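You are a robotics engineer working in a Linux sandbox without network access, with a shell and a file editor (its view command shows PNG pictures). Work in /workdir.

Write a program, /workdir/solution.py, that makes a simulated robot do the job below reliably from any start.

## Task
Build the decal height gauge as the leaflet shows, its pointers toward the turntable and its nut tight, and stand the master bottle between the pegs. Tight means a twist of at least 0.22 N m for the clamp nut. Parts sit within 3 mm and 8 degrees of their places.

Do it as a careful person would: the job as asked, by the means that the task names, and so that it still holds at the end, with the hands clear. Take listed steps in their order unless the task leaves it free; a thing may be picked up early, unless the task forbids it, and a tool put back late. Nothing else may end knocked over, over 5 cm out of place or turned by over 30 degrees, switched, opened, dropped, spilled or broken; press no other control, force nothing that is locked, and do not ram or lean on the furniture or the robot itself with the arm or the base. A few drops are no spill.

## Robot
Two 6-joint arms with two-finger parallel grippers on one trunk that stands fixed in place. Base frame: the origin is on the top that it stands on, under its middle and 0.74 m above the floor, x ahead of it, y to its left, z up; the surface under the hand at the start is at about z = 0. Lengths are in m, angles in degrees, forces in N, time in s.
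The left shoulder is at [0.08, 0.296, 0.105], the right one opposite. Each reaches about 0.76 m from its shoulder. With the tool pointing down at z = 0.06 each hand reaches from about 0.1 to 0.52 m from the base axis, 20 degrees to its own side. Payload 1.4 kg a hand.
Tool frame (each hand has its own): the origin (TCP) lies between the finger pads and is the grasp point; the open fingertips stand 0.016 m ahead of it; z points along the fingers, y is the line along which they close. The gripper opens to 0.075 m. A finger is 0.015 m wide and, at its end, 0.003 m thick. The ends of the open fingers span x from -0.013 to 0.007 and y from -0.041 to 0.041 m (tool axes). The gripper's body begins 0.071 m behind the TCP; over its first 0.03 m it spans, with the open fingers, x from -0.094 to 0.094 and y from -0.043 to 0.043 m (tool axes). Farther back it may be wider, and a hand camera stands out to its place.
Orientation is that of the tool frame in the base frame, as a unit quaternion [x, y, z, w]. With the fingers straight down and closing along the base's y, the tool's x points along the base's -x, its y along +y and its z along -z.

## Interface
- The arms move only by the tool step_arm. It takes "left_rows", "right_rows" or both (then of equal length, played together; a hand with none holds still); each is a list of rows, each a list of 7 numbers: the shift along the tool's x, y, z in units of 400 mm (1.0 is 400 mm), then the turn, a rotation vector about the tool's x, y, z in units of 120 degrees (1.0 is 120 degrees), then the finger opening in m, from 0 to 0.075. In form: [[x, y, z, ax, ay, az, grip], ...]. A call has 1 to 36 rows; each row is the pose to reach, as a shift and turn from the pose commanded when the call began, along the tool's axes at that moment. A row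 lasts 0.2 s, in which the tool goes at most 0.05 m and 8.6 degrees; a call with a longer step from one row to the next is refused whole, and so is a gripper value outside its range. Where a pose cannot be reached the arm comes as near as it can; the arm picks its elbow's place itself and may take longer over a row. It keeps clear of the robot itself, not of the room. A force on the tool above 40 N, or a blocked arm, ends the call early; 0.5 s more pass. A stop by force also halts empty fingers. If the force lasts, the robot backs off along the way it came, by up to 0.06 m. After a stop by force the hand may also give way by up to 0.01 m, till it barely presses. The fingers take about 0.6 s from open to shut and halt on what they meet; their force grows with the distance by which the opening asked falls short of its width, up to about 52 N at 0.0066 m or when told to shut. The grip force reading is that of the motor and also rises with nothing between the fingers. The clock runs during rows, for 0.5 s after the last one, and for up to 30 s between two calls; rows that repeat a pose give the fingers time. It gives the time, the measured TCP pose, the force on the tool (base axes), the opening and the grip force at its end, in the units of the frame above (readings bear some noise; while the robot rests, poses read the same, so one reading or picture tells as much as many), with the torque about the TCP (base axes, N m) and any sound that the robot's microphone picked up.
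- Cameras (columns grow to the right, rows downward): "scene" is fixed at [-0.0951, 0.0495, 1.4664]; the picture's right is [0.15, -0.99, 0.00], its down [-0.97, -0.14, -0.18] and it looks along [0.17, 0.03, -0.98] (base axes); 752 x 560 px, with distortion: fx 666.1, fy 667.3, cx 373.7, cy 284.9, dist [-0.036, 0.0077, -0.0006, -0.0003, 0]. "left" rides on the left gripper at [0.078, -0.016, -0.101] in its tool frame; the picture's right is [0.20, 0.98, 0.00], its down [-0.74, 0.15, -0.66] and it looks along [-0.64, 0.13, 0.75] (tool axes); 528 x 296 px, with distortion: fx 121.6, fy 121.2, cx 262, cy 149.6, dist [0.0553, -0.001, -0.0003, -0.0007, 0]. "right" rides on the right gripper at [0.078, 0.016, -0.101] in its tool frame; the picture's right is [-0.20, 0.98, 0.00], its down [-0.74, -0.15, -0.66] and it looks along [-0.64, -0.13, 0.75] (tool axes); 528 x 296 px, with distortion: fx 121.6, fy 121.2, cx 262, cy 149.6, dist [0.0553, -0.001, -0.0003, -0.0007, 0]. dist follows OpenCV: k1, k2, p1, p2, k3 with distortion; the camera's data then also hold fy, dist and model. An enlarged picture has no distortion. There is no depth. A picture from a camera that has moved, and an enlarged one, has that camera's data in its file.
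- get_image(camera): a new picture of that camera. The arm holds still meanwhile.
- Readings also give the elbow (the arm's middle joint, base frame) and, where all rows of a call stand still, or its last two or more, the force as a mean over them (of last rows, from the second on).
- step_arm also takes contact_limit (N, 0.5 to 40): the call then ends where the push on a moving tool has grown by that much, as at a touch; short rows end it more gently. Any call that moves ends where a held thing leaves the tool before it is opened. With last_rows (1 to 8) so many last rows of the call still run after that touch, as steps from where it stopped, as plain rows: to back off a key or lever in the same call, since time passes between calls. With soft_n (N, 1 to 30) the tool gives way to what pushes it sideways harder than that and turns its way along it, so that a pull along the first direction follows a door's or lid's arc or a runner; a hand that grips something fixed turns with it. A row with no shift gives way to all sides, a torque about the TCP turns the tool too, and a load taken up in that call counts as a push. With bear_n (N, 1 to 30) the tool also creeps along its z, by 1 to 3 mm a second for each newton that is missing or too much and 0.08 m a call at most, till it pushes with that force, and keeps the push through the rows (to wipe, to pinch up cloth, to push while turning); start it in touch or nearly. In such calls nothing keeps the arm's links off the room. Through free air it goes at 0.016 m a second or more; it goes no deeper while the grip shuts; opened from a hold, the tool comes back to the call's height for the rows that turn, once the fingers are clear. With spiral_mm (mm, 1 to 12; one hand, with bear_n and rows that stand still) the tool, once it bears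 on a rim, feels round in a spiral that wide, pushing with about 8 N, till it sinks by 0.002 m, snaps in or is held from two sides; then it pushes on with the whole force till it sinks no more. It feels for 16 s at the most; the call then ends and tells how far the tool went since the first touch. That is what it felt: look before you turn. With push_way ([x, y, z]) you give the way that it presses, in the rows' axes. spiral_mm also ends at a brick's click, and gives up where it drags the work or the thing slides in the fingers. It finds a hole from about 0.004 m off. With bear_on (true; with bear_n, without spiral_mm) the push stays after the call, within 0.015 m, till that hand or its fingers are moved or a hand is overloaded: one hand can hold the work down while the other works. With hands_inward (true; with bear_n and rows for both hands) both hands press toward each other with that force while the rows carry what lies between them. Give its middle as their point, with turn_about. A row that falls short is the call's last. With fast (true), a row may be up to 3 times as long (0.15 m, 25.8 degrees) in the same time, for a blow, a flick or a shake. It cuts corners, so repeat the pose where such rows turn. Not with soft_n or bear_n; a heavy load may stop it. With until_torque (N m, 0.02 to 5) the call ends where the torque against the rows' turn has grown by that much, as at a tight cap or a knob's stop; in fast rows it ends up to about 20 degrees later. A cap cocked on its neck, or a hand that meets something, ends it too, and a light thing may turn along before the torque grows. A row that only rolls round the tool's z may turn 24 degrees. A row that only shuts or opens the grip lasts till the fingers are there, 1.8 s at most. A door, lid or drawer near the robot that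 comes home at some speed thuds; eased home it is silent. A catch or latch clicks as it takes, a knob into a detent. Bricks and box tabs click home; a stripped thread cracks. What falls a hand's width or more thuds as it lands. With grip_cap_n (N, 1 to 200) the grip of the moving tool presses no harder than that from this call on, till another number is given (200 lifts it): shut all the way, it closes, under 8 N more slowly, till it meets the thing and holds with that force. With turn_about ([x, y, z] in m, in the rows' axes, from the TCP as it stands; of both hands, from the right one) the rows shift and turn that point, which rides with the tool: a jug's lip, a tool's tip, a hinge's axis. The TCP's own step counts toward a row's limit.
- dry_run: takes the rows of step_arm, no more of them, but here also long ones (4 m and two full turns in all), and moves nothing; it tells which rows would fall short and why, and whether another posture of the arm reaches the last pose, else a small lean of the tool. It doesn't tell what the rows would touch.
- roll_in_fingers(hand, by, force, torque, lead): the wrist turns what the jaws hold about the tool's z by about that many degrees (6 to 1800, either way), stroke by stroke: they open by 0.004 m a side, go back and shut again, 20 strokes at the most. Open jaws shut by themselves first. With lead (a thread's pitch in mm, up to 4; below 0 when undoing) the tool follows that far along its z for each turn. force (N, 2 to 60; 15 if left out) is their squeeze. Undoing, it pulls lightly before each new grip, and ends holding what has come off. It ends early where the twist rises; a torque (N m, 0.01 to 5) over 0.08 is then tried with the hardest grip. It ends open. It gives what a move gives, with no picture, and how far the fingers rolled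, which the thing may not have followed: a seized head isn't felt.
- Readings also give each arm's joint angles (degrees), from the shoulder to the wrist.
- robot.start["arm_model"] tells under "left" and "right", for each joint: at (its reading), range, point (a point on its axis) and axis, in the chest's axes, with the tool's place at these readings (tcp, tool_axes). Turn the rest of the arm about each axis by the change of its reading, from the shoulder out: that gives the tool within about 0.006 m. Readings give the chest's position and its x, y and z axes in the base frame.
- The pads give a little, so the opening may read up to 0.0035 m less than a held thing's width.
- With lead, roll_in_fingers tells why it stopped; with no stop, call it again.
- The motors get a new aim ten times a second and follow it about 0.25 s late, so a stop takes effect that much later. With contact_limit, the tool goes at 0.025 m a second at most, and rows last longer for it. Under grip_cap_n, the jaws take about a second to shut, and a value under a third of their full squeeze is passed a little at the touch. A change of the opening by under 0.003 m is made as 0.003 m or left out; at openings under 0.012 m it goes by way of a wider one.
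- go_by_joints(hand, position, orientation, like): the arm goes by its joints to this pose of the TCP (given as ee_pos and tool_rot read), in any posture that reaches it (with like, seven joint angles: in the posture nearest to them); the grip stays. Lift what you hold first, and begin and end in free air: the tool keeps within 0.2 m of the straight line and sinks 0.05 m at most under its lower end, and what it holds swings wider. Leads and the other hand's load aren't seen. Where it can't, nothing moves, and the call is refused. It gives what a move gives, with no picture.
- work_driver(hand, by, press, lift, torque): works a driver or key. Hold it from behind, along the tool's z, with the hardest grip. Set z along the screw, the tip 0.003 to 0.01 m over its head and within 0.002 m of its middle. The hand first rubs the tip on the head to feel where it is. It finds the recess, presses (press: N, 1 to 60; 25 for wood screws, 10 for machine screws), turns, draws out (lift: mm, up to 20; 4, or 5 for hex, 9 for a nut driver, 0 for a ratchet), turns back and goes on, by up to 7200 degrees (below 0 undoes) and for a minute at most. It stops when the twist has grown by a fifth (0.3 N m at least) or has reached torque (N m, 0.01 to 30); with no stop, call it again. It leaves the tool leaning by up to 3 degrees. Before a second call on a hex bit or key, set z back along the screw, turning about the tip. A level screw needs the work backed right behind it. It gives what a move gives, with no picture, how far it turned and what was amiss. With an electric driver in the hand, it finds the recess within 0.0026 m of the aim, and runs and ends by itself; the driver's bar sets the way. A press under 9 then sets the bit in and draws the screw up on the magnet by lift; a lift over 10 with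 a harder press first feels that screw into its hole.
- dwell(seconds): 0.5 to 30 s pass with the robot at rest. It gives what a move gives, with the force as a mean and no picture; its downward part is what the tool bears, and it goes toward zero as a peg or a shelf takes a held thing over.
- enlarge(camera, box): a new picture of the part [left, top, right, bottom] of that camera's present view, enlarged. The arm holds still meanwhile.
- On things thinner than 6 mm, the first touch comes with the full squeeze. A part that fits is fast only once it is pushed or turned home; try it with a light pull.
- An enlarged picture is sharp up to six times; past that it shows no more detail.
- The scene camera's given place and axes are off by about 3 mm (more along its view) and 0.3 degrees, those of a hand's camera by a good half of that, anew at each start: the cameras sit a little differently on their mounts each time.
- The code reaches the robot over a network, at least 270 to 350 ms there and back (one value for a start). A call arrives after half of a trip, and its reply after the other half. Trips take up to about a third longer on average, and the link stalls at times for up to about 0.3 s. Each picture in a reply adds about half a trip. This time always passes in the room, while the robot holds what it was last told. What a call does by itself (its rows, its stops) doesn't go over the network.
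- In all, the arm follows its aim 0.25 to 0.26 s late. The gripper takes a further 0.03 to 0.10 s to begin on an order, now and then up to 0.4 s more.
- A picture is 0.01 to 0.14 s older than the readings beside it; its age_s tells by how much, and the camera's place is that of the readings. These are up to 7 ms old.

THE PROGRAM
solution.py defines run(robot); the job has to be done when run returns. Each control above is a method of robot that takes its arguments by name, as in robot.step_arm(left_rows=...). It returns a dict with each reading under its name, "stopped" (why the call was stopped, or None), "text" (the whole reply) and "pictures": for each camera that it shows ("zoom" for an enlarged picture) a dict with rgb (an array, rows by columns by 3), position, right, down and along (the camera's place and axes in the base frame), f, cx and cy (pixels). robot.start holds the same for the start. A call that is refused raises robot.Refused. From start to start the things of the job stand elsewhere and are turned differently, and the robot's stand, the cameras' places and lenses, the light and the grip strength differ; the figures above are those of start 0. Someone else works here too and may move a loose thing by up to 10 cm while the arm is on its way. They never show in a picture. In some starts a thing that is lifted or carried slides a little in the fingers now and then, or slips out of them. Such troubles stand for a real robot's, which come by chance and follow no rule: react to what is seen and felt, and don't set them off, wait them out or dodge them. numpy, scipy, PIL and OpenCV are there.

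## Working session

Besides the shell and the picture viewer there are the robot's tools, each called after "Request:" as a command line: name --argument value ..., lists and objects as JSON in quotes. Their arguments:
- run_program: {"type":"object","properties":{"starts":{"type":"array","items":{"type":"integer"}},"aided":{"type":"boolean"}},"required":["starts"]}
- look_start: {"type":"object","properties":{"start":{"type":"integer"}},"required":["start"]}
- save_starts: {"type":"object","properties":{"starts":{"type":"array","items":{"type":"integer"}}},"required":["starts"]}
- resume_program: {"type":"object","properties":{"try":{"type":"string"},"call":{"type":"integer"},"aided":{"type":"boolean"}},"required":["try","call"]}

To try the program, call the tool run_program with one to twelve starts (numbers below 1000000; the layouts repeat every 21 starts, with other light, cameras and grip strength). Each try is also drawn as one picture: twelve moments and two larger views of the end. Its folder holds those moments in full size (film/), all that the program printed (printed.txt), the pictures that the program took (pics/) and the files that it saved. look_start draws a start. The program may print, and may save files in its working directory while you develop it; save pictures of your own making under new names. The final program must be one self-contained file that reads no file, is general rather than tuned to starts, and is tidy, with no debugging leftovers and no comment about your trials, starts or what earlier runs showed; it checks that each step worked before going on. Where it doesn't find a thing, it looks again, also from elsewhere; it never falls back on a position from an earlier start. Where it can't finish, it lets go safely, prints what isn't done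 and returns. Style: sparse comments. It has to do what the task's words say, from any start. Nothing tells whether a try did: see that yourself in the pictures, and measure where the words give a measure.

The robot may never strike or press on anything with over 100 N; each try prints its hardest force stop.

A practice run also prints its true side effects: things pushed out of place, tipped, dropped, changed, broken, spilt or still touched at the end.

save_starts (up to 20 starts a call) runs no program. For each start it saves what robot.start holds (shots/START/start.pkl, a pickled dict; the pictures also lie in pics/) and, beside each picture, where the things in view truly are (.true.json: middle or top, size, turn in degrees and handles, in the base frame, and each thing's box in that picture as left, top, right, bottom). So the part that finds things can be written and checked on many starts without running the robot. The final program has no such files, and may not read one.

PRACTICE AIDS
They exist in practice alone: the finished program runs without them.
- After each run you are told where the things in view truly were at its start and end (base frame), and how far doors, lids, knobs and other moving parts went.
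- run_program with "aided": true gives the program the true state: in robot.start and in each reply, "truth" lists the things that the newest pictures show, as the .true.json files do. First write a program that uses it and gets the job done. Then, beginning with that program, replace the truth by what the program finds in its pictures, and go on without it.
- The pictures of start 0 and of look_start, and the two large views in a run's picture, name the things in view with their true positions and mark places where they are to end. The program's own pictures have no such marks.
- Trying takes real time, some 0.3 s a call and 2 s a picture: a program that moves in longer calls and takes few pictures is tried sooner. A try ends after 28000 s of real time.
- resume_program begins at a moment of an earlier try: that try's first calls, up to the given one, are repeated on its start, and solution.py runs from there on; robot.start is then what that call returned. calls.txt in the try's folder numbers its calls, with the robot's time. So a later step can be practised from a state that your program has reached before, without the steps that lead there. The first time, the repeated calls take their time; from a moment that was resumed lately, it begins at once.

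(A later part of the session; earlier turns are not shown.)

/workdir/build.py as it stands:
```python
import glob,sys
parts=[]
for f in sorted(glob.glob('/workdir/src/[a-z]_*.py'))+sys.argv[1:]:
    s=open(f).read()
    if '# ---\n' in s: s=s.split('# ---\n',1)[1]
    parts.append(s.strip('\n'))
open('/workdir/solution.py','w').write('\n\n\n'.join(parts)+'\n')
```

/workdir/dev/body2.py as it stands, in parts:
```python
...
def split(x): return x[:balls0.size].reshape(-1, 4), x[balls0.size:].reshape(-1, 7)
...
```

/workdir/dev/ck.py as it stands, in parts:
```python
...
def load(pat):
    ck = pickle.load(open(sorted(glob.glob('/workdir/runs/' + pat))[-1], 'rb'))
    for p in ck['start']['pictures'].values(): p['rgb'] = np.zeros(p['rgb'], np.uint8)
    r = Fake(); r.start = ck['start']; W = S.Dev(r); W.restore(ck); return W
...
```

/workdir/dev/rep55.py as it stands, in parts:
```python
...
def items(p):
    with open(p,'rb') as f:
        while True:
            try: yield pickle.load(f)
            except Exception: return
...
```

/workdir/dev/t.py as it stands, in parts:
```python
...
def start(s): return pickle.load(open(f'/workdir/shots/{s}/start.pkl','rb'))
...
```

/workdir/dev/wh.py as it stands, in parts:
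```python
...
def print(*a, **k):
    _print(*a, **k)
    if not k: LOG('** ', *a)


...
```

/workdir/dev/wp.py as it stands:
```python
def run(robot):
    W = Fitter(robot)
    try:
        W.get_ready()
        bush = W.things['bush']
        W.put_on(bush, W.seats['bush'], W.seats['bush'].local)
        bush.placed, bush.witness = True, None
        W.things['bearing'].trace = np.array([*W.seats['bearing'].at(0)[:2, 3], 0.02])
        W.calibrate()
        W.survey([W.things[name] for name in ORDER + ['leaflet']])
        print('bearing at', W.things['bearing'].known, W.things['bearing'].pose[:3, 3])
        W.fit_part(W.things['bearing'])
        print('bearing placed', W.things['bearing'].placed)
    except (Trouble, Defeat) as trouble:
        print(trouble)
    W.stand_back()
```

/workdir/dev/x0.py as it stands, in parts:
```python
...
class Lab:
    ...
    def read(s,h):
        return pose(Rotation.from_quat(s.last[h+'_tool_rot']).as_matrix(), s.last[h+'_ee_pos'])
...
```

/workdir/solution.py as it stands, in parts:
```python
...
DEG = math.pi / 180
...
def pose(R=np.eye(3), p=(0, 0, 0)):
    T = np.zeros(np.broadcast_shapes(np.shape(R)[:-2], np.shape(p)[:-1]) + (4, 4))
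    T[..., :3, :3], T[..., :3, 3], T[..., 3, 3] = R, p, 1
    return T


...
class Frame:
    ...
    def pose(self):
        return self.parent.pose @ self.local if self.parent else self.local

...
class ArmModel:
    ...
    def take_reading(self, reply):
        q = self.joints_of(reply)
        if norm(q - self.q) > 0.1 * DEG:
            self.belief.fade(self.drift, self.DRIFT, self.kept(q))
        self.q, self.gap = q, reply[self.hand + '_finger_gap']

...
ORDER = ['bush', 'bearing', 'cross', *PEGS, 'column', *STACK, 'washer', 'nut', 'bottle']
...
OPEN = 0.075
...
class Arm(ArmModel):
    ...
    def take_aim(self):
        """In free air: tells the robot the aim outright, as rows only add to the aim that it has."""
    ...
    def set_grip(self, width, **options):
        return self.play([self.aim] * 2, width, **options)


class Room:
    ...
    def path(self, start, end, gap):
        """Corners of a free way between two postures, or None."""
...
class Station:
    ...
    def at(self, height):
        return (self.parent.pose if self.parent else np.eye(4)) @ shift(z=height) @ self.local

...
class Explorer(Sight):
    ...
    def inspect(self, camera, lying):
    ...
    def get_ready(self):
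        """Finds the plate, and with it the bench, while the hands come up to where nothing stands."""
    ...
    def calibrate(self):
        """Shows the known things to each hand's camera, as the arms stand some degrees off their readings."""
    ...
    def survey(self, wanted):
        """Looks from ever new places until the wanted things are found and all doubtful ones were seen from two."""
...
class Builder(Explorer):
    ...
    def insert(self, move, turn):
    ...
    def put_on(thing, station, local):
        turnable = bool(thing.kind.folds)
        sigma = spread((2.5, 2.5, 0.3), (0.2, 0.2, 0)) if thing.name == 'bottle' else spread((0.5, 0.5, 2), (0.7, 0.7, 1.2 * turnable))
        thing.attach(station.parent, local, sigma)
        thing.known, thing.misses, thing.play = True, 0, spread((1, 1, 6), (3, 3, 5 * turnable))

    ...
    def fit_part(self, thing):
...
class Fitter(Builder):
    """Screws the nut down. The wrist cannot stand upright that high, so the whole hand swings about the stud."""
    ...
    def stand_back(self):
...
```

```bash
cd /workdir; sed -n 1,50p src/e_sight.py; sed -n 165,288p src/e_sight.py; grep -n "def take_reading" -A22 src/*.py
```

```text
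from d_model import *
# ---
STACK = [f'{colour} {part}' for colour in SPACERS for part in ('spacer', 'pointer')]
PEGS = [f'peg {k + 1}' for k in range(4)]
ORDER = ['bush', 'bearing', 'cross', *PEGS, 'column', *STACK, 'washer', 'nut', 'bottle']
FIXTURES = ['plate', 'leaflet', 'rack', 'holder']
STORES = {'rack': KINDS['peg'], 'holder': KINDS['column']}
SEEN = 0.42
BENCH = np.array([(-0.6, -0.44), (0.61, 0.37)])  # Its top, seen from the plate that is screwed to it.


Sighting = namedtuple('Sighting', 'score pose fit')


class Sight:
    """Finds things in pictures and keeps track of them."""

    def __init__(self, robot, make_arm):
        self.robot, self.belief, self.dice = robot, Belief(), np.random.default_rng(0)
        self.arms = [make_arm(self.belief, hand, robot) for hand in SIDE]
        self.scene = Camera(self.belief, 'scene', None, robot.start['pictures']['scene'], np.eye(4),
                            spread((3, 3, 6), 0.3))
        self.things = {name: Thing(self.belief, name, name.rstrip(' 1234')) for name in FIXTURES + ORDER}
        self.plate = self.things['plate']

    def known(self):
        return [thing for thing in self.things.values() if thing.known]

    def screens(self, view, but=None, posed=None):
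        shapes = [(thing.kind.shape, thing.pose) for thing in self.known() if thing is not but and not thing.misses]
        balls = [POST]
        for arm in self.arms:
            own = arm.camera is view.camera
            shapes += [pair for pair in arm.finger_poses() if pair[0] is not but or not own] + [(PALM, arm.pose)] * own
            balls.append(np.c_[arm.balls(arm.frames), arm.radii - 0.017 * own][(arm.ball_links < 5) | (not own)])
        balls, eye = np.concatenate(balls), inv(view.camera.pose)
        return Screens([(shape, eye @ T) for shape, T in shapes], apply(eye, balls[:, :3]), balls[:, 3])

    def photo(self, camera, box):
        picture = self.robot.enlarge(camera=camera.name, box=[float(edge) for edge in box])['pictures']['zoom']
        return View(camera, picture['rgb'], picture['f'], (picture['cx'], picture['cy']))

    def panorama(self, camera):
        tile = camera.size / 2.6
        corners = [(camera.size - tile) * [i, j] / 2 for j in range(3) for i in range(3)]
        return stitch([self.photo(camera, [*corner, *corner + tile]) for corner in corners])

    def expect(self, view, shape, T, S):
        """How the corrections move a shape in the view, and the covariance of what a fit of it will find."""
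        eye, S_eye = view.camera.locate()
            view.camera.bench = np.median(logs[alike[(alike.sum(1) * greenish).argmax()]], 0)

    def floor_under(self, thing, rest, point):
        """The height at which a thing rests that stands or lies there; the rack has holes for the pegs."""
        for name, height in (('rack', 3 * MM if thing.name in PEGS and rest[2, 2] > 0.9 else 14 * MM), ('plate', 12 * MM)):
            under = self.things[name]
            if under.known and clearance(point * [1, 1, 0] + [0, 0, MM], under.pose, under.kind.solids) < 0:
                return height
        return 0.0

    def crowded(self, thing, T):
        """Whether the thing would stand within another one."""
        shape = thing.kind.shape
        points = apply(T, shape.middle + 0.8 * (shape.skin - shape.middle))
        return any((clearance(points, other.pose, other.kind.solids) < -MM).mean() > 0.12 for other in self.known()
                   if other is not thing and not other.misses and STORES.get(other.name) is not thing.kind)

    def seeds(self, view, thing, height, screens, near, reach):
        """Places at that height where a patch of the thing's colour shows."""
        size = thing.kind.spot_size
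        points = ground(near, (reach + size,) * 2, size / 5, height)
        X = apply(inv(view.camera.pose), points)
        image = likeness(view.logs_at(X) - view.camera.bench, thing.kind.colour) * view.shows(X)
        image = cv2.GaussianBlur(image, (0, 0), 2.8)
        beside = [cv2.warpAffine(image, np.c_[np.eye(2), 11 * turns(2, k * math.pi / 4)[:2, 0]], image.shape[::-1],
                                 borderMode=cv2.BORDER_REPLICATE) for k in range(8)]
        patches = image - np.sort(beside, 0)[-3]
        peaks = (patches > 0.1) & (patches >= cv2.dilate(patches, np.ones((9, 9))))
        points, X, patches = points[peaks], X[peaks], patches[peaks]
        free = self.on_bench(points, -0.01 - 0.2 * height) & (size * view.f > 7 * norm(X))
        free[free] = ~screens.hide(X[free])
        for other in self.known():
            if other is not thing and other.name in ORDER and not other.misses:
                free &= clearance(points, other.pose, other.kind.solids) > 0
        return points[free][np.argsort(-patches[free])]

    def guesses(self, view, thing, rest, screens, near, reach):
        kind, eye = thing.kind, view.camera.pose
        middle = apply(rest, kind.spot if rest[2, 2] > 0.9 else kind.shape.middle)
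        folds = kind.folds if abs(rest[2, 2]) > 0.9 else 1
        corners = apply(rest, kind.shape.a) - middle
        span = norm(corners[:, :2]).max()
        points = list(self.seeds(view, thing, middle[2], screens, near, reach)[:12 if folds == 1 else 32])
        if thing.trace is not None and self.plate.known:
            # A part that got lost may lie on the plate, whose top hides the places at the bench's height.
            raised = self.seeds(view, thing, middle[2] + 12 * MM, screens, self.plate.middle[:2], 0.12)
            points += [point for point in raised if self.floor_under(thing, rest, point)
                       and np.abs(point[:2] - near).max() < reach + kind.spot_size][:6]
        for point in points:
            X, slack = apply(inv(eye), point), max(0.6 * kind.spot_size, min(0.6 * span, 0.05))
            part = view.part(X, 1.1 * norm(corners).max() + slack, 400)
            scale = part.f / norm(X)
            count = math.ceil(min(span * scale * 1.2, 90) / folds) if folds else 1
            tries = []
            for yaw in np.arange(count) / count * 2 * math.pi / max(folds, 1):
                stand = spin(yaw) @ shift(*-middle) @ rest
                score, moved_by = slide_fit(part, kind, inv(eye) @ shift(*point) @ stand, int(slack * scale + 4))
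                tries.append((score, yaw, tuple(moved_by), stand))
            for score, yaw, moved_by, stand in sorted(tries, reverse=True)[:3]:
                ray = eye[:3, :3] @ part.rays(part.pixels(X) + moved_by)
                height = middle[2] + self.floor_under(thing, rest, point)
                yield score, shift(*eye[:3, 3] + ray * (height - eye[2, 3]) / ray[2]) @ stand

    def judge(self, view, thing, T, screens, stuck=False):
        """How well a thing at about that pose explains the view, that pose, and its fit."""
        shape, (eye, S) = thing.kind.shape, view.camera.locate()
        middle, skew = apply(T, shape.middle), math.sqrt(np.trace(S[3:] @ self.belief.P @ S[3:].T) / 3)
        C = np.diag(np.square(spread((1, 1, 2), 5) if stuck else spread((3, 3, 0.1), (skew / DEG, skew / DEG, 5))))
        C[:3, :3] += np.outer(*[skew * (middle - eye[:3, 3])] * 2)
        about = screw(inv(T) @ shift(*middle))
        part = view.part(apply(inv(eye), middle), 1.3 * shape.radius + 0.012, 500)
        found = fit(part, shape, inv(eye) @ T, about @ C @ about.T, screens)
        if found is None or found.share < 0.4 or sum(norm(middle - place) < 0.015 for place in thing.refuted) > 1:
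            return Sighting(0.0, T, found)
        fitted = T @ twist(found.motion)
        skin = facing(shape, inv(eye) @ fitted)
        skin = skin[view.shows(skin) & ~screens.hide(skin)]
        if len(skin) < 8 or (self.crowded(thing, fitted) and not stuck) or not self.on_bench(middle, -0.01):
            return Sighting(0.0, T, found)
        colour = likeness(view.logs_at(skin[None]) - view.camera.bench, thing.kind.colour).mean()
        return Sighting(found.score * min(1.0, 0.4 + colour) * min(1.0, 0.45 + 0.65 * found.share) * (colour > 0.25), T, found)

    def search(self, view, thing, rests, near=(0.2, 0), reach=0.85):
        screens = self.screens(view, thing)
        guesses = [guess for rest in rests for guess in self.guesses(view, thing, rest, screens, near, reach)]
        judged = [self.judge(view, thing, T, screens) for score, T in sorted(guesses, key=lambda pair: -pair[0])[:12]]
        return max(judged, key=lambda sighting: sighting.score, default=Sighting(0.0, None, None))

    def settle(self, thing, T, mm):
        """Takes a thing as resting loose at that pose, to within so many millimetres."""
        tilt = 0.15 if abs(T[2, 2]) > 0.99 else 1.0
        yaw = mm / 2 if thing.kind.folds or abs(T[2, 2]) < 0.9 else 0
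        thing.attach(None, T, spread((mm, mm, 0.3 + tilt / 2), (tilt, tilt, yaw)), apply(T, thing.kind.shape.middle))
        thing.known, thing.placed, thing.misses, thing.witness = True, False, 0, None
        thing.play = spread((4, 4, 1), (0, 0, 6 * bool(yaw)))

    def way_round(self, view, T):
        """The plate's outline fits both ways round. 1 if its spindle and socket bear a pose out, -1 if its half turn."""
        C, screens = np.diag(np.square(spread(1.5, 0.5))), self.screens(view, self.plate)
        fits = [self.measure(view, POSTS, T @ spin(turn), C, screens) for turn in (0, math.pi)]
        same, turned = ((found.score - 0.35) * found.share if found else 0.0 for found in fits)
        return np.sign(same - turned) * (abs(same - turned) > 0.2 and max(same, turned) > 0.02)

    def find(self, view, thing, lying, near=(0.2, 0), reach=0.85):
        """Searches a view for a thing and takes it in; tells how clearly it shows."""
        best = self.search(view, thing, thing.kind.rests[:1], near, reach)
        if lying and best.score < 0.6 and thing.kind.rests[1:]:
            other = self.search(view, thing, thing.kind.rests[1:], near, reach)
            best = other if other.score > max(best.score + 0.08, lying) else best
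        way = best.score > 0.48 and (thing is not self.plate or self.way_round(view, best.pose @ twist(best.fit.motion)))
        if not way:
            return 0.0
        self.settle(thing, best.pose, 30)
        self.belief.update(*self.expect(view, thing.kind.shape, *thing.locate()), best.fit)
        if way < 0:
            thing.rest = thing.rest @ spin(math.pi)
        for other in self.known() if thing.name in FIXTURES else ():
            if other.name in ORDER and other.parent is None and clearance(other.middle, thing.pose, thing.kind.solids) < 0.01:
                other.known = False
        return best.score


def ground(near, reach, cell, height):
    return np.stack(np.meshgrid(*[c + np.arange(-r, r, cell) for c, r in zip(near, reach)], [height]), -1)[:, :, 0]
src/d_model.py:169:    def take_reading(self, reply):
src/d_model.py-170-        q = self.joints_of(reply)
src/d_model.py-171-        if norm(q - self.q) > 0.1 * DEG:
src/d_model.py-172-            self.belief.fade(self.drift, self.DRIFT, self.kept(q))
src/d_model.py-173-        self.q, self.gap = q, reply[self.hand + '_finger_gap']
src/d_model.py-174-
src/d_model.py-175-    def loads(self, q):
src/d_model.py-176-        """The moments of the arm's weight about its joints."""
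src/d_model.py-177-        frames = links(q)
src/d_model.py-178-        centres = frames[2, :3, 3], frames[3, :3, 3], apply(frames[5], (-0.04, 0, -0.11)), frames[5, :3, 3]
src/d_model.py-179-        return sum(-weight * jacobian(frames, centre)[2] * (np.arange(6) <= last) for centre, weight, last
src/d_model.py-180-                   in zip(centres, (10, 7, 10, self.payload), (1, 2, 5, 5)))
src/d_model.py-181-
src/d_model.py-182-    def offsets(self, q, lean, kept=1.0):
src/d_model.py-183-        x = self.belief.x
src/d_model.py-184-        return x[self.zeros] + x[self.backlash] * lean + x[self.sag] * self.loads(q) + x[self.drift] * kept
src/d_model.py-185-
src/d_model.py-186-    @property
src/d_model.py-187-    def frames(self):
src/d_model.py-188-        key = self.q.tobytes(), self.lean.tobytes(), self.belief.x.tobytes()
src/d_model.py-189-        if self.cached is None or self.cached[0] != key:
src/d_model.py-190-            self.cached = key, self.root.pose @ links(self.q + self.offsets(self.q, self.lean)), self.loads(self.q)
src/d_model.py-191-        return self.cached[1]
```

```bash
cd /workdir; sed -n 130,150p runs/055_start3025/calls.txt; grep -n "class ArmModel" -A50 src/d_model.py; ls runs | tail -5
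```

```text
130 216.9 s step_arm
131 218.5 s step_arm
132 218.9 s enlarge
133 219.5 s enlarge
134 220.2 s enlarge
135 221.4 s enlarge
136 222.4 s enlarge
137 223.8 s enlarge
138 224.4 s enlarge
139 230.8 s step_arm
140 231.9 s go_by_joints
141 236.7 s step_arm
142 237.7 s go_by_joints
143 238.0 s enlarge
144 238.5 s enlarge
145 239.0 s enlarge
146 239.5 s enlarge
147 240.0 s enlarge
148 240.5 s enlarge
149 241.0 s enlarge
150 241.5 s enlarge
129:class ArmModel:
130-    """An arm as it truly stands: its readings, corrected for its mounting, joint offsets, play and sag."""
131-    ZEROS = np.array([0.6, 1.1, 1.1, 2.3, 1.7, 2.5]) * DEG
132-    DRIFT = np.array([0.1, 0.1, 0.12, 0.15, 0.15, 0.2]) * DEG
133-
134-    def __init__(self, belief, hand, start):
135-        self.belief, self.hand, self.side = belief, hand, SIDE[hand]
136-        self.low = np.array([-159 - 12.5 * self.side, -86, -86, -86, -80, -116]) * DEG
137-        self.high = np.array([159 - 12.5 * self.side, 116, 83, 86.3, 80, 116]) * DEG
138-        self.origin = shift(0.06, 0.3 * self.side, 0.105)
139-        self.root = Frame(belief, None, self.origin, spread((8, 6, 4), (0.6, 1.0, 0.6)))
140-        self.zeros = belief.add(self.ZEROS)
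141-        self.backlash = belief.add(np.array([0.15, 0.1, 0.1, 0.15, 0.2, 0.3]) * DEG)
142-        self.sag = belief.add(np.array([0, 0.1, 0.15, 0.4, 0.5, 0]) * DEG)
143-        self.drift = belief.add(self.DRIFT)
144-        self.q, self.lean, self.payload, self.cached = self.joints_of(start), np.zeros(6), 0.0, None
145-        self.gap = start[hand + '_finger_gap']
146-        self.camera = Camera(belief, hand, self, start['pictures'][hand], self.read_pose(start),
147-                             spread((1.7, 1.7, 3), 0.17))
148-        self.fingers = Frame(belief, self, np.eye(4), spread((0.4, 0.15, 0.4), 0.2))
149-        balls = arm_balls(self.side)
150-        self.ball_links, self.ball_places, self.radii = balls[:, 0].astype(int), balls[:, 1:4] * MM, balls[:, 4] * MM
151-
152-    def read_pose(self, reply):
153-        return pose(from_quaternion(reply[self.hand + '_tool_rot']), reply[self.hand + '_ee_pos'])
154-
155-    def joints_of(self, reply):
156-        """The joint angles that best agree with all that a reply tells of the arm."""
157-        r, s = reply[self.hand + '_joint angles'], self.side
158-        q = np.array([-s * r[0], r[1], r[3] - 90, r[4], s * (r[5] - 90), -s * r[6]]) * DEG
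159-        frames, T = self.origin @ links(q), self.read_pose(reply)
160-        J, elbow = jacobian(frames, frames[5, :3, 3]), jacobian(frames, frames[2, :3, 3])[:3] * [1, 1, 0, 0, 0, 0]
161-        miss = np.concatenate([T[:3, 3] - frames[5, :3, 3], rotvec(T[:3, :3] @ frames[5, :3, :3].T),
162-                               reply[self.hand + '_elbow'] - frames[2, :3, 3], np.zeros(6)])
163-        weight = 1 / np.repeat([1e-4, 1e-3, 1.5e-4, 8e-4], [3, 3, 3, 6])
164-        return q + np.linalg.lstsq(np.vstack([J, elbow, np.eye(6)]) * weight[:, None], miss * weight, rcond=None)[0]
165-
166-    def kept(self, q):
167-        return 0.97 * math.exp(-norm(q - self.q) / (25 * DEG))
168-
169-    def take_reading(self, reply):
170-        q = self.joints_of(reply)
171-        if norm(q - self.q) > 0.1 * DEG:
172-            self.belief.fade(self.drift, self.DRIFT, self.kept(q))
173-        self.q, self.gap = q, reply[self.hand + '_finger_gap']
174-
175-    def loads(self, q):
176-        """The moments of the arm's weight about its joints."""
177-        frames = links(q)
178-        centres = frames[2, :3, 3], frames[3, :3, 3], apply(frames[5], (-0.04, 0, -0.11)), frames[5, :3, 3]
179-        return sum(-weight * jacobian(frames, centre)[2] * (np.arange(6) <= last) for centre, weight, last
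055_start3030
055_start3031
055_start3033
055_start3040
057_start3025
```

```bash
cd /workdir; grep -n "class Camera" -A28 src/d_model.py; python - <<'E'
import pickle
s=pickle.load(open('shots/3025/start.pkl','rb'))
for k,v in s.items():
    if k=='pictures':
        for c,p in v.items(): print(c,{a:(b if a!='rgb' else b.shape) for a,b in p.items()})
    elif k not in('text','arm_model'): print(k,v)
E
sed -n 80,182p src/f_arm.py
```

```text
79:class Camera(Frame):
80-    def __init__(self, belief, name, parent, picture, tool, sigma):
81-        U, _, V = np.linalg.svd(np.array([picture['right'], picture['down'], picture['along']], float).T)
82-        super().__init__(belief, parent, inv(tool) @ pose(U @ V, picture['position']), sigma)
83-        self.name, self.size = name, np.array(picture['rgb'].shape[1::-1])
84-        self.focal = np.array([picture['f'], picture.get('fy', picture['f'])])
85-        self.centre, self.lens = np.array([picture['cx'], picture['cy']]), picture.get('dist', (0, 0))
86-        self.bench = None
87-
88-    def box(self, point, zoom):
89-        """The part of the picture, enlarged by zoom, that has the point as near its middle as may be."""
90-        X = apply(inv(self.pose), point)
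91-        x = X[:2] / max(X[2], 0.3 * norm(X))
92-        uv = x * (1 + self.lens[0] * (x @ x) + self.lens[1] * (x @ x) ** 2) * self.focal + self.centre
93-        half = self.size / zoom / 2
94-        uv = np.clip(uv, half, self.size - half)
95-        return [*(uv - half), *(uv + half)]
96-
97-
98-def row_of_balls(link, a, b, radius, count):
99-    return [(link, *p, radius) for p in np.linspace(a, b, count)]
100-
101-
102-def arm_balls(side):
103-    """Balls that fill the arm, but for its fingers: link, centre and radius."""
104-    lens = (87, -19 * side, -112)
105-    balls = [(0, 0, 0, -75, 46), (0, 20, 0, -12, 56)] + row_of_balls(1, (0, 0, 45), (0, 0, 225), 44, 6)
106-    balls += [(2, 0, 0, 0, 58), (2, 25, 0, 55, 56)] + row_of_balls(2, (70, 0, 60), (210, 0, 60), 42, 5)
107-    balls += [(3, 0, 0, 0, 46), (3, 38, 0, 40, 40), (3, 74, 0, 62, 45), (5, -85, 0, -95, 22), (5, *lens, 16.5)]
stopped None
time_s 0.0
left_ee_pos [0.3978, 0.2947, 0.1144]
left_tool_rot [-0.003, 1.0, -0.004, -0.005]
left_force [0.2, -0.9, 0.8]
left_ft_torque [-0.02, -0.01, -0.01]
left_finger_gap 0.0751
left_gripper_force 0.0
left_joint angles [0.5, 25.2, 0.0, 76.2, 79.2, 89.4, 0.8]
left_elbow [0.192, 0.299, 0.3439]
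right_ee_pos [0.398, -0.2944, 0.1218]
right_tool_rot [0.0, 1.0, 0.006, -0.01]
right_force [-0.8, 0.6, 0.3]
right_ft_torque [0.03, -0.02, 0.02]
right_finger_gap 0.0751
right_gripper_force 0.0
right_joint angles [0.5, 25.9, 0.0, 73.6, 81.7, 89.3, 0.6]
right_elbow [0.1949, -0.2991, 0.3421]
chest position [0.0, 0.0001, 0.1049]
chest axes [[1.0, 0.0, 0.0], [0.0, 1.0, 0.0], [0.0, 0.0, 1.0]]
scene {'position': array([-0.3379, -0.6558,  1.0105]), 'right': array([ 0.767 , -0.6417,  0.    ]), 'down': array([-0.3986, -0.4765, -0.7836]), 'along': array([ 0.5028,  0.601 , -0.6212]), 'f': 722.7, 'cx': 373.7, 'cy': 284.9, 'fy': 724.1, 'dist': array([-0.036 ,  0.0077, -0.0006, -0.0003,  0.    ]), 'model': 'radial', 'age_s': 0.044, 'rgb': (560, 752, 3)}
right {'position': array([ 0.3224, -0.2794,  0.2244]), 'right': array([0.2036, 0.979 , 0.0086]), 'down': array([ 0.7511, -0.1618,  0.6401]), 'along': array([ 0.6281, -0.1239, -0.7682]), 'f': 121.6, 'cx': 262.0, 'cy': 149.6, 'fy': 121.2, 'dist': array([ 0.0553, -0.001 , -0.0003, -0.0007,  0.    ]), 'model': 'radial', 'age_s': 0.044, 'rgb': (296, 528, 3)}
left {'position': array([0.3222, 0.2785, 0.2173]), 'right': array([-0.208 ,  0.9781, -0.0074]), 'down': array([0.7432, 0.1629, 0.6489]), 'along': array([ 0.6359,  0.1295, -0.7608]), 'f': 121.6, 'cx': 262.0, 'cy': 149.6, 'fy': 121.2, 'dist': array([ 0.0553, -0.001 , -0.0003, -0.0007,  0.    ]), 'model': 'radial', 'age_s': 0.033, 'rgb': (296, 528, 3)}
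        big = self.radii > 0.015
        centres = np.concatenate([self.balls(frames)[..., big, :], apply(frames[..., 2, :, :], KEEL[:, :3]),
                                  apply(frames[..., 5, :, :], FIST[:, :3])], -2)
        return centres, np.concatenate([self.radii[big], KEEL[:, 3], FIST[:, 3]])

    def solve(self, T):
        return solve_joints(inv(self.root.pose) @ T)

    def leeway(self, angles):
        """How far the nearest joint is from its end; below zero where out of reach."""
        q = angles - self.belief.x[self.zeros]
        return np.nan_to_num(np.minimum(q - self.low, self.high - q).min(-1), nan=-1)

    def aims_for(self, path):
        return path - self.droop - [self.offsets(q, 0) + self.payload * self.give(q) for q in path - self.belief.x[self.zeros]]

    def hear(self, reply):
        for arm in self, self.other:
            arm.take_reading(reply)
            arm.reply, arm.lean = reply, np.clip((arm.resting - arm.q) / arm.slack(arm.q), -1, 1)

    def play(self, aims, grip=None, **options):
        """Runs through joint aims, a row each; False if the robot cut that short."""
        if norm(np.clip(self.aim, self.low, self.high) - self.aim) > DEG:
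            self.take_aim()
        aims, self.parked = np.clip(aims, self.low, self.high), False
        self.grip = self.grip if grip is None else float(np.clip(grip, 0, OPEN))
        steps = np.ceil(effort(np.vstack([self.aim, aims])) / 1.2 + 1e-6).astype(int)
        aims = np.vstack([np.linspace(b, a, n, endpoint=False)[::-1] for a, b, n in zip([self.aim, *aims], aims, steps)])
        for part in np.array_split(aims, math.ceil(len(aims) / 36)):
            rows = [[*(T[:3, 3] / 0.4).tolist(), *(rotvec(T[:3, :3]) / (120 * DEG)).tolist(), self.grip]
                    for T in inv(links(self.aim)[5]) @ links(part)[:, 5]]
            try:
                reply = self.robot.step_arm(**{self.hand + '_rows': rows}, **options)
            except self.robot.Refused as reason:
                raise Trouble(f'a move was refused: {reason}') from reason
            self.aim = part[-1]
            self.hear(reply)
            if self.reply['stopped'] or 'out of reach' in self.reply['text']:
                for arm in self, self.other:
                    arm.aim, arm.sure = arm.q.copy(), False
                return False
        return True

    def take_aim(self):
        """In free air: tells the robot the aim outright, as rows only add to the aim that it has."""
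        q, s = np.clip(self.aim, self.low + DEG, self.high - DEG), self.side
        T = self.origin @ links(q)[5]
        like = np.array([-s * q[0], q[1], 0, q[2] + 90 * DEG, q[3], s * q[4] + 90 * DEG, -s * q[5]]) / DEG
        try:
            reply = self.robot.go_by_joints(hand=self.hand, position=T[:3, 3].tolist(), like=like.tolist(),
                                            orientation=Rotation.from_matrix(T[:3, :3]).as_quat().tolist())
        except self.robot.Refused:
            return
        self.aim, self.sure = q, True
        self.hear(reply)

    def leading(self, path):
        """Aims for the steps of a path, each joint's as far ahead as that joint lags."""
        steps = np.diff(path, axis=0)
        ways = np.clip(steps / (norm(steps)[:, None] + 1e-9) / 0.06, -1, 1)
        return self.aims_for(path[1:]) + 0.8 * ways * [self.slack(q) for q in path[1:]]

    def follow(self, legs, grip=None, pace=1.0, **options):
        path = np.vstack([legs[0][0], *(paced(leg, pace) for leg in legs)])
        aims = self.leading(path)
        return self.play(np.vstack([aims, aims[-1], self.aims_for(path[-1:])]), grip, **options)

    def line(self, T, count):
        """Joint angles along the straight way of the tool from its aim to a pose."""
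        path = self.solve(between(self.aimed_pose, T, np.arange(count + 1) / count))
        if self.leeway(path[1:]).min() < -1.5 * DEG:
            raise Trouble(f'the {self.hand} hand cannot reach that far')
        return path

    def slide(self, path, calm=8, least=0.55):
        """Follows a path a row a step with shaking aims, then lets the shaking die away."""
        aims = self.aims_for(path)
        size = np.concatenate([np.full(len(aims), 1.2), np.linspace(1.5, least, calm)])
        signs = np.where(np.arange(len(size))[::-1] // 2 % 2, -1, 1)
        aims = np.vstack([aims, np.repeat(aims[-1:], calm + 1, 0)])
        return self.play(aims + np.append(size * signs, 0)[:, None] * self.slack(self.q) * self.SHAKE)

    def glide(self, T, speed=0.035, free=True, fine=False):
        """Takes the tool straight to a pose; in free air it learns how far the joints rest off their aims."""
        here = self.aimed_pose
        rows = max(norm(T[:3, 3] - here[:3, 3]) / (0.2 * speed), norm(rotvec(T[:3, :3] @ here[:3, :3].T)) / (4 * DEG))
        done = self.slide(self.line(T, math.ceil(rows + 0.01))[1:], *((30, 0.25) if fine else (14 if free else 10, 0.55)))
        if done and free:
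            if self.load:
                give, doubt = self.give(self.q), 0.05 + 0.3 * self.load.kind.weight
                more = give @ (self.q - self.resting) / (give @ give + (0.2 * DEG / doubt) ** 2)
                self.payload = max(self.payload + more, 0.5 * self.load.kind.weight - 0.2)
            if (np.abs(self.q - self.resting) < 1.3 * self.slack(self.q)).all():
                self.droop += 0.3 * (self.q - self.resting)
        return done

    def sweep(self, path, grip=None, **options):
        """Sets the grip, then follows a path a row a step."""
        return self.play(np.vstack([self.aim, self.leading(path)]), grip, **options)

    def set_grip(self, width, **options):
        return self.play([self.aim] * 2, width, **options)
```

```bash
cd /workdir; python - <<'E'
import pickle, numpy as np
s=pickle.load(open('shots/3025/start.pkl','rb'))
d={k:(v.tolist() if isinstance(v,np.ndarray) else v) for k,v in s.items() if k not in('text','arm_model','pictures')}
pics={c:{a:(b.shape if a=='rgb' else b.tolist() if isinstance(b,np.ndarray) else b) for a,b in p.items()} for c,p in s['pictures'].items()}
open('dev/wp.py','w').write(f'''
START = {d!r}
PICS = {pics!r}


class Proxy:
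    def __init__(self, robot):
        self.inner = robot
        self.start = {{k: np.array(v) if isinstance(v, list) else v for k, v in START.items()}}
        self.start['pictures'] = {{c: {{a: np.zeros(b, np.uint8) if a == 'rgb' else np.array(b) if isinstance(b, list) else b for a, b in p.items()}} for c, p in PICS.items()}}

    def __getattr__(self, name):
        return getattr(self.inner, name)


def run(robot):
    W = Fitter(Proxy(robot))
    for arm in W.arms:
        arm.take_reading(robot.start)
        arm.reply, arm.aim, arm.sure = robot.start, arm.q.copy(), False
        print(arm.hand, np.round(arm.q / DEG), arm.gap)
    try:
        for arm in W.arms:
            arm.take_aim()
            arm.set_grip(OPEN)
        W.get_ready()
        bush = W.things['bush']
        W.put_on(bush, W.seats['bush'], W.seats['bush'].local)
        bush.placed, bush.witness = True, None
        W.things['bearing'].trace = np.array([*W.seats['bearing'].at(0)[:2, 3], 0.02])
        W.calibrate()
        W.survey([W.things[name] for name in ORDER + ['leaflet']])
        print('bearing at', W.things['bearing'].known, W.things['bearing'].pose[:3, 3])
        W.fit_part(W.things['bearing'])
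        print('bearing placed', W.things['bearing'].placed)
    except (Trouble, Defeat) as trouble:
        print(trouble)
    W.stand_back()
''')
E
grep -n "def put_on" -A12 src/*.py; grep -n "self.seats" src/*.py | head -5
python build.py dev/wp.py && python - <<'E'
import sys; sys.path.insert(0,'/workdir')
import solution, pickle
class R:
    start=pickle.load(open('/workdir/shots/3025/start.pkl','rb'))
    class Refused(Exception): pass
W=solution.Fitter(solution.Proxy(R()))
for arm in W.arms:
    arm.take_reading(R.start); print(arm.q)
print(W.seats['bearing'].at(0))
E
```

```text
src/j_build.py:324:    def put_on(thing, station, local):
src/j_build.py-325-        turnable = bool(thing.kind.folds)
src/j_build.py-326-        sigma = spread((2.5, 2.5, 0.3), (0.2, 0.2, 0)) if thing.name == 'bottle' else spread((0.5, 0.5, 2), (0.7, 0.7, 1.2 * turnable))
src/j_build.py-327-        thing.attach(station.parent, local, sigma)
src/j_build.py-328-        thing.known, thing.misses, thing.play = True, 0, spread((1, 1, 6), (3, 3, 5 * turnable))
src/j_build.py-329-
src/j_build.py-330-    def leave(self, arm):
src/j_build.py-331-        """Takes a hand straight back to where it left the free air."""
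src/j_build.py-332-        if arm.exit is not None:
src/j_build.py-333-            way_out, arm.exit = arm.exit, None
src/j_build.py-334-            arm.glide(way_out, free=False) if arm.load else arm.follow([arm.line(way_out, 12)], pace=0.4)
src/j_build.py-335-
src/j_build.py-336-    def accept(self, thing):
src/j_build.py:26:        self.seats = {'bush': Station(spindle @ shift(z=0.012), plate, 0.022),
src/j_build.py:32:            self.seats[name] = Station(turn @ shift(PEG_CIRCLE * MM, 0, 0.003), cross, 0.011)
src/j_build.py:35:            self.seats[name] = Station(shift(z=z), column, STUD_TOP - z, True)
src/j_build.py:38:        self.seats['nut'] = Station(shift(z=z + THREAD), column, STUD_TOP - z - THREAD, True)
src/j_build.py:47:        cross, seat = self.things['cross'], self.seats['cross'].local
[-0.00883454  0.43925947 -0.2401355   1.38194059 -0.0098464  -0.01436386]
[ 0.00902713  0.45192878 -0.28602558  1.42504362  0.01245727  0.00992811]
[[1.    0.    0.    0.04 ]
 [0.    1.    0.    0.   ]
 [0.    0.    1.    0.012]
 [0.    0.    0.    1.   ]]
```

Request:
resume_program --try "055_start3025" --call 142

```text
start 3025: the program ran to its end; ended at 436 s after 118 calls; force stops 0; side effects: none; picture: runs/058_start3025/film.png
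truly, at the start (base frame, m): bronze bush middle [0.297, 0.68, 0.011], turned 120.0 degrees; thrust bearing middle [0.314, 0.411, 0.006], turned -20.0 degrees; turntable cross middle [0.084, 0.478, 0.007], turned 120.0 degrees; centring peg middle [0.334, 0.645, 0.014], turned -82.0 degrees; centring peg middle [0.38, 0.558, 0.017], turned -90.0 degrees; centring peg middle [0.38, 0.513, 0.017], turned -90.0 degrees; centring peg middle [0.38, 0.468, 0.017], turned -90.0 degrees; square column middle [0.319, -0.187, 0.103], turned 83.0 degrees; yellow spacer middle [0.419, 0.18, 0.008], turned 5.0 degrees; yellow pointer middle [0.266, -0.016, 0.006], turned -173.0 degrees; green spacer middle [0.377, -0.196, 0.014], turned 34.0 degrees; green pointer middle [0.363, -0.121, 0.006], turned 179.0 degrees; orange spacer middle [0.158, 0.092, 0.023], turned 17.0 degrees; orange pointer middle [0.268, 0.046, 0.006], turned -161.0 degrees; purple spacer middle [0.468, -0.155, 0.01], turned -17.0 degrees; purple pointer middle [0.373, -0.061, 0.006], turned -166.0 degrees
truly, at the end (base frame, m): bronze bush middle [0.295, 0.27, 0.023], turned 57.0 degrees; thrust bearing middle [0.295, 0.271, 0.018], turned -34.0 degrees; turntable cross middle [0.084, 0.478, 0.007], turned 120.0 degrees; centring peg middle [0.334, 0.645, 0.014], turned -82.0 degrees; centring peg middle [0.38, 0.558, 0.017], turned -90.0 degrees; centring peg middle [0.38, 0.513, 0.017], turned -90.0 degrees; centring peg middle [0.38, 0.468, 0.017], turned -90.0 degrees; square column middle [0.319, -0.187, 0.103], turned 83.0 degrees; yellow spacer middle [0.419, 0.18, 0.008], turned 5.0 degrees; yellow pointer middle [0.266, -0.016, 0.006], turned -173.0 degrees; green spacer middle [0.377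, -0.196, 0.014], turned 34.0 degrees; green pointer middle [0.363, -0.121, 0.006], turned 179.0 degrees; orange spacer middle [0.158, 0.092, 0.023], turned 17.0 degrees; orange pointer middle [0.268, 0.046, 0.006], turned -161.0 degrees; purple spacer middle [0.468, -0.155, 0.01], turned -17.0 degrees; purple pointer middle [0.373, -0.061, 0.006], turned -166.0 degrees
left [ 87.   1.   7.  82.  -9. -58.] 0.0542
right [-105.   27.  -21.   47.  -21.   55.] 0.0751
bearing at True [0.31701503 0.32970951 0.01199935]
bearing placed True
```

```bash
cd /workdir; python build.py && rm -rf __pycache__; cmp solution.py /tmp/solution_056.py && echo same; python - <<'E'
import glob,os,time
for d in sorted(glob.glob('/workdir/runs/0[45]*')):
    c=os.path.join(d,'calls.txt')
    if not os.path.exists(c): continue
    L=open(c).read().strip().split('\n')
    fs=[os.path.getmtime(f) for f in glob.glob(d+'/**',recursive=True)]
    print(os.path.basename(d), len(L), L[-1][:24], time.strftime('%d %H:%M',time.gmtime(min(fs))), time.strftime('%H:%M',time.gmtime(max(fs))))
E
nproc
```

```text
same
040_start1058 696 696 1825.1 s step_arm 01 00:00 16:34
041_start2007 693 693 1627.7 s step_arm 01 00:00 17:15
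041_start2008 627 627 1510.6 s step_arm 01 00:00 17:12
041_start2009 601 601 1444.8 s step_arm 01 00:00 17:11
041_start2010 669 669 1730.1 s step_arm 01 00:00 17:16
041_start2011 666 666 1646.0 s step_arm 01 00:00 17:15
041_start2013 731 731 2034.5 s step_arm 01 00:00 17:21
041_start2014 638 638 1598.1 s step_arm 01 00:00 17:15
041_start2015 687 687 1796.2 s step_arm 01 00:00 17:18
041_start2016 609 609 1480.7 s step_arm 01 00:00 17:12
041_start2017 665 665 1553.2 s step_arm 01 00:00 17:15
041_start2018 686 686 1672.7 s step_arm 01 00:00 17:15
042_start2020 710 710 1698.3 s step_arm 01 00:00 18:00
042_start2021 799 799 2073.2 s step_arm 01 00:00 18:04
042_start2022 802 802 1953.7 s step_arm 01 00:00 18:04
042_start2023 671 671 1646.9 s step_arm 01 00:00 17:59
042_start2025 643 643 1570.6 s step_arm 01 00:00 17:56
042_start2026 730 730 1304.5 s step_arm 01 00:00 17:49
042_start2027 792 792 1795.8 s step_arm 01 00:00 18:02
042_start2028 627 627 1512.3 s step_arm 01 00:00 17:57
042_start2029 606 606 1502.0 s step_arm 01 00:00 17:56
042_start2030 641 641 1555.8 s step_arm 01 00:00 17:57
043_start2026 686 686 1614.1 s step_arm 01 00:00 18:45
044_start2026 1355 1355 2678.4 s step_arm 01 00:00 19:29
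045_start2032 612 612 1480.0 s step_arm 01 00:00 20:16
045_start2033 610 610 1494.9 s step_arm 01 00:00 20:15
045_start2034 836 836 1972.7 s step_arm 01 00:00 20:29
045_start2035 686 686 1588.6 s step_arm 01 00:00 20:21
045_start2036 856 856 1930.4 s step_arm 01 00:00 20:26
045_start2037 655 655 1505.9 s step_arm 01 00:00 20:15
045_start2038 689 689 1598.8 s step_arm 01 00:00 20:20
045_start2039 1070 1070 3082.1 s step_arm 01 00:00 20:44
045_start2041 696 696 1730.5 s step_arm 01 00:00 20:22
045_start2042 829 829 2168.9 s step_arm 01 00:00 20:31
045_start2043 945 945 1595.7 s step_arm 01 00:00 20:12
046_start2043 404 404 854.7 s step_arm 01 00:00 21:03
047_start2022 344 344 717.3 s step_arm 01 00:00 21:15
048_start2039 190 190 243.8 s step_arm 01 00:00 21:20
049_start2044 676 676 1589.4 s step_arm 01 00:00 22:03
049_start2046 607 607 1481.1 s step_arm 01 00:00 22:00
049_start2047 698 698 1602.5 s step_arm 01 00:00 22:02
049_start2048 691 691 1636.0 s step_arm 01 00:00 22:04
049_start2049 724 724 1728.9 s step_arm 01 00:00 22:05
049_start2051 640 640 1623.0 s step_arm 01 00:00 22:03
049_start2052 643 643 1622.5 s step_arm 01 00:00 22:03
049_start2053 624 624 1535.6 s step_arm 01 00:00 22:02
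049_start2055 415 415 1087.0 s step_arm 01 00:00 21:46
050_start2055 692 692 1811.8 s step_arm 01 00:00 22:46
051_start3000 692 692 1813.6 s step_arm 01 00:00 23:20
051_start3001 640 640 1521.2 s step_arm 01 00:00 23:19
051_start3002 753 753 1935.2 s step_arm 01 00:00 23:22
051_start3003 612 612 1495.3 s step_arm 01 00:00 23:16
051_start3004 617 617 1492.6 s step_arm 01 00:00 23:16
051_start3005 677 677 1629.0 s step_arm 01 00:00 23:18
051_start3007 678 678 1648.1 s step_arm 01 00:00 23:19
051_start3008 836 836 2222.6 s step_arm 01 00:00 23:27
051_start3009 724 724 1758.1 s step_arm 01 00:00 23:20
051_start3010 656 656 1617.6 s step_arm 01 00:00 23:18
051_start3011 776 776 1934.7 s step_arm 01 00:00 23:23
052_start2057 686 686 1525.5 s step_arm 01 00:00 23:59
052_start2060 417 417 813.9 s step_arm 01 00:00 23:45
052_start2062 477 477 894.8 s step_arm 01 00:00 23:47
052_start2063 411 411 816.3 s step_arm 01 00:00 23:46
052_start2067 427 427 843.2 s step_arm 01 00:00 23:47
052_start2068 511 511 997.6 s step_arm 01 00:00 23:48
052_start2069 415 415 825.8 s step_arm 01 00:00 23:46
052_start2070 399 399 786.9 s step_arm 01 00:00 23:45
052_start2072 401 401 782.2 s step_arm 01 00:00 23:46
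053_start3012 609 609 1512.7 s step_arm 01 00:00 00:38
053_start3013 747 747 1789.6 s step_arm 01 00:00 00:42
053_start3014 717 717 1736.5 s step_arm 01 00:00 00:43
053_start3015 697 697 1673.5 s step_arm 01 00:00 00:43
053_start3016 686 686 1643.6 s step_arm 01 00:00 00:41
053_start3017 626 626 1535.5 s step_arm 01 00:00 00:37
053_start3018 660 660 1642.0 s step_arm 01 00:00 00:39
053_start3019 837 837 2128.0 s step_arm 01 00:00 00:50
053_start3021 888 888 2241.2 s step_arm 01 00:00 00:56
053_start3022 683 683 1674.0 s step_arm 01 00:00 00:42
053_start3023 926 926 2213.5 s step_arm 01 00:00 00:55
054_start2044 195 195 351.3 s step_arm 01 00:00 01:11
054_start2047 201 201 350.1 s step_arm 01 00:00 01:12
054_start2049 284 284 455.5 s step_arm 01 00:00 01:14
054_start3010 143 143 300.5 s step_arm 01 00:00 01:11
054_start3013 228 228 388.3 s step_arm 01 00:00 01:12
054_start3015 184 184 330.3 s step_arm 01 00:00 01:11
054_start3021 212 212 407.0 s step_arm 01 00:00 01:13
054_start3023 209 209 369.1 s step_arm 01 00:00 01:12
055_start3024 613 613 1478.5 s step_arm 01 00:00 02:02
055_start3025 610 610 701.2 s step_arm 01 00:00 01:35
055_start3026 742 742 1826.4 s step_arm 01 00:00 02:12
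055_start3028 693 693 1730.9 s step_arm 01 00:00 02:10
055_start3029 780 780 2128.5 s step_arm 01 00:00 02:19
055_start3030 705 705 1747.6 s step_arm 01 00:00 02:10
055_start3031 661 661 1601.0 s step_arm 01 00:00 02:07
055_start3033 632 632 1596.8 s step_arm 01 00:00 02:04
055_start3040 647 647 1614.8 s step_arm 01 00:00 02:05
057_start3025 142 142 237.7 s go_by_joints 01 00:00 02:28
058_start3025 260 260 435.9 s step_arm 01 00:00 02:35
2
```

View /workdir/runs/058_start3025/film.png

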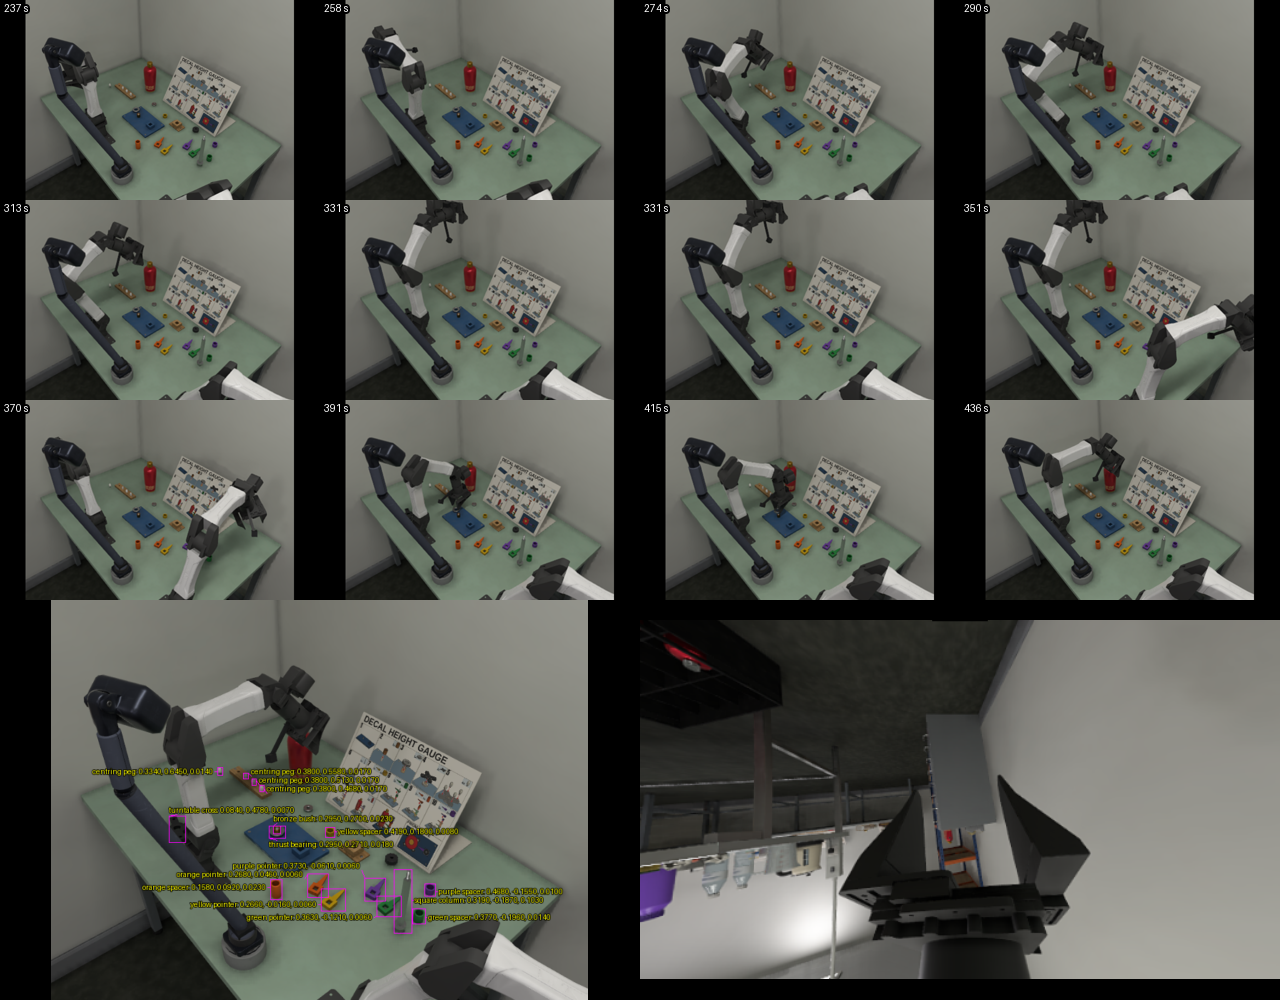

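```bash
cd /tmp && cp /workdir/solution.py /tmp/final_check.py && python -B -c "
import final_check as s, inspect
print(inspect.getsource(s.run))"; cd /workdir; grep -c "^def run" solution.py; grep -nE "open\(|pickle|imwrite|\.save\(|truth|Proxy|START =|/workdir|/tmp" solution.py; grep -nE "^(import|from) " solution.py; diff /tmp/solution_055.py solution.py; wc -l solution.py
```

```text
def run(robot):
    fitter = Fitter(robot)
    try:
        fitter.build()
    except (Trouble, Defeat, robot.Refused) as trouble:
        print(trouble)
    fitter.stand_back()
    undone = [name for name in ORDER if not fitter.things[name].placed] + ['tightening the nut'] * (not fitter.tight)
    print('not done: ' + ', '.join(undone) if undone else 'done')

1
2:import itertools
3:import math
4:from collections import namedtuple
6:import cv2
7:import numpy as np
8:from scipy.spatial.transform import Rotation
1084c1084,1090
<         for point in self.seeds(view, thing, middle[2], screens, near, reach)[:12 if folds == 1 else 32]:
---
>         points = list(self.seeds(view, thing, middle[2], screens, near, reach)[:12 if folds == 1 else 32])
>         if thing.trace is not None and self.plate.known:
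>             # A part that got lost may lie on the plate, whose top hides the places at the bench's height.
>             raised = self.seeds(view, thing, middle[2] + 12 * MM, screens, self.plate.middle[:2], 0.12)
>             points += [point for point in raised if self.floor_under(thing, rest, point)
>                        and np.abs(point[:2] - near).max() < reach + kind.spot_size][:6]
>         for point in points:
2625 solution.py
```

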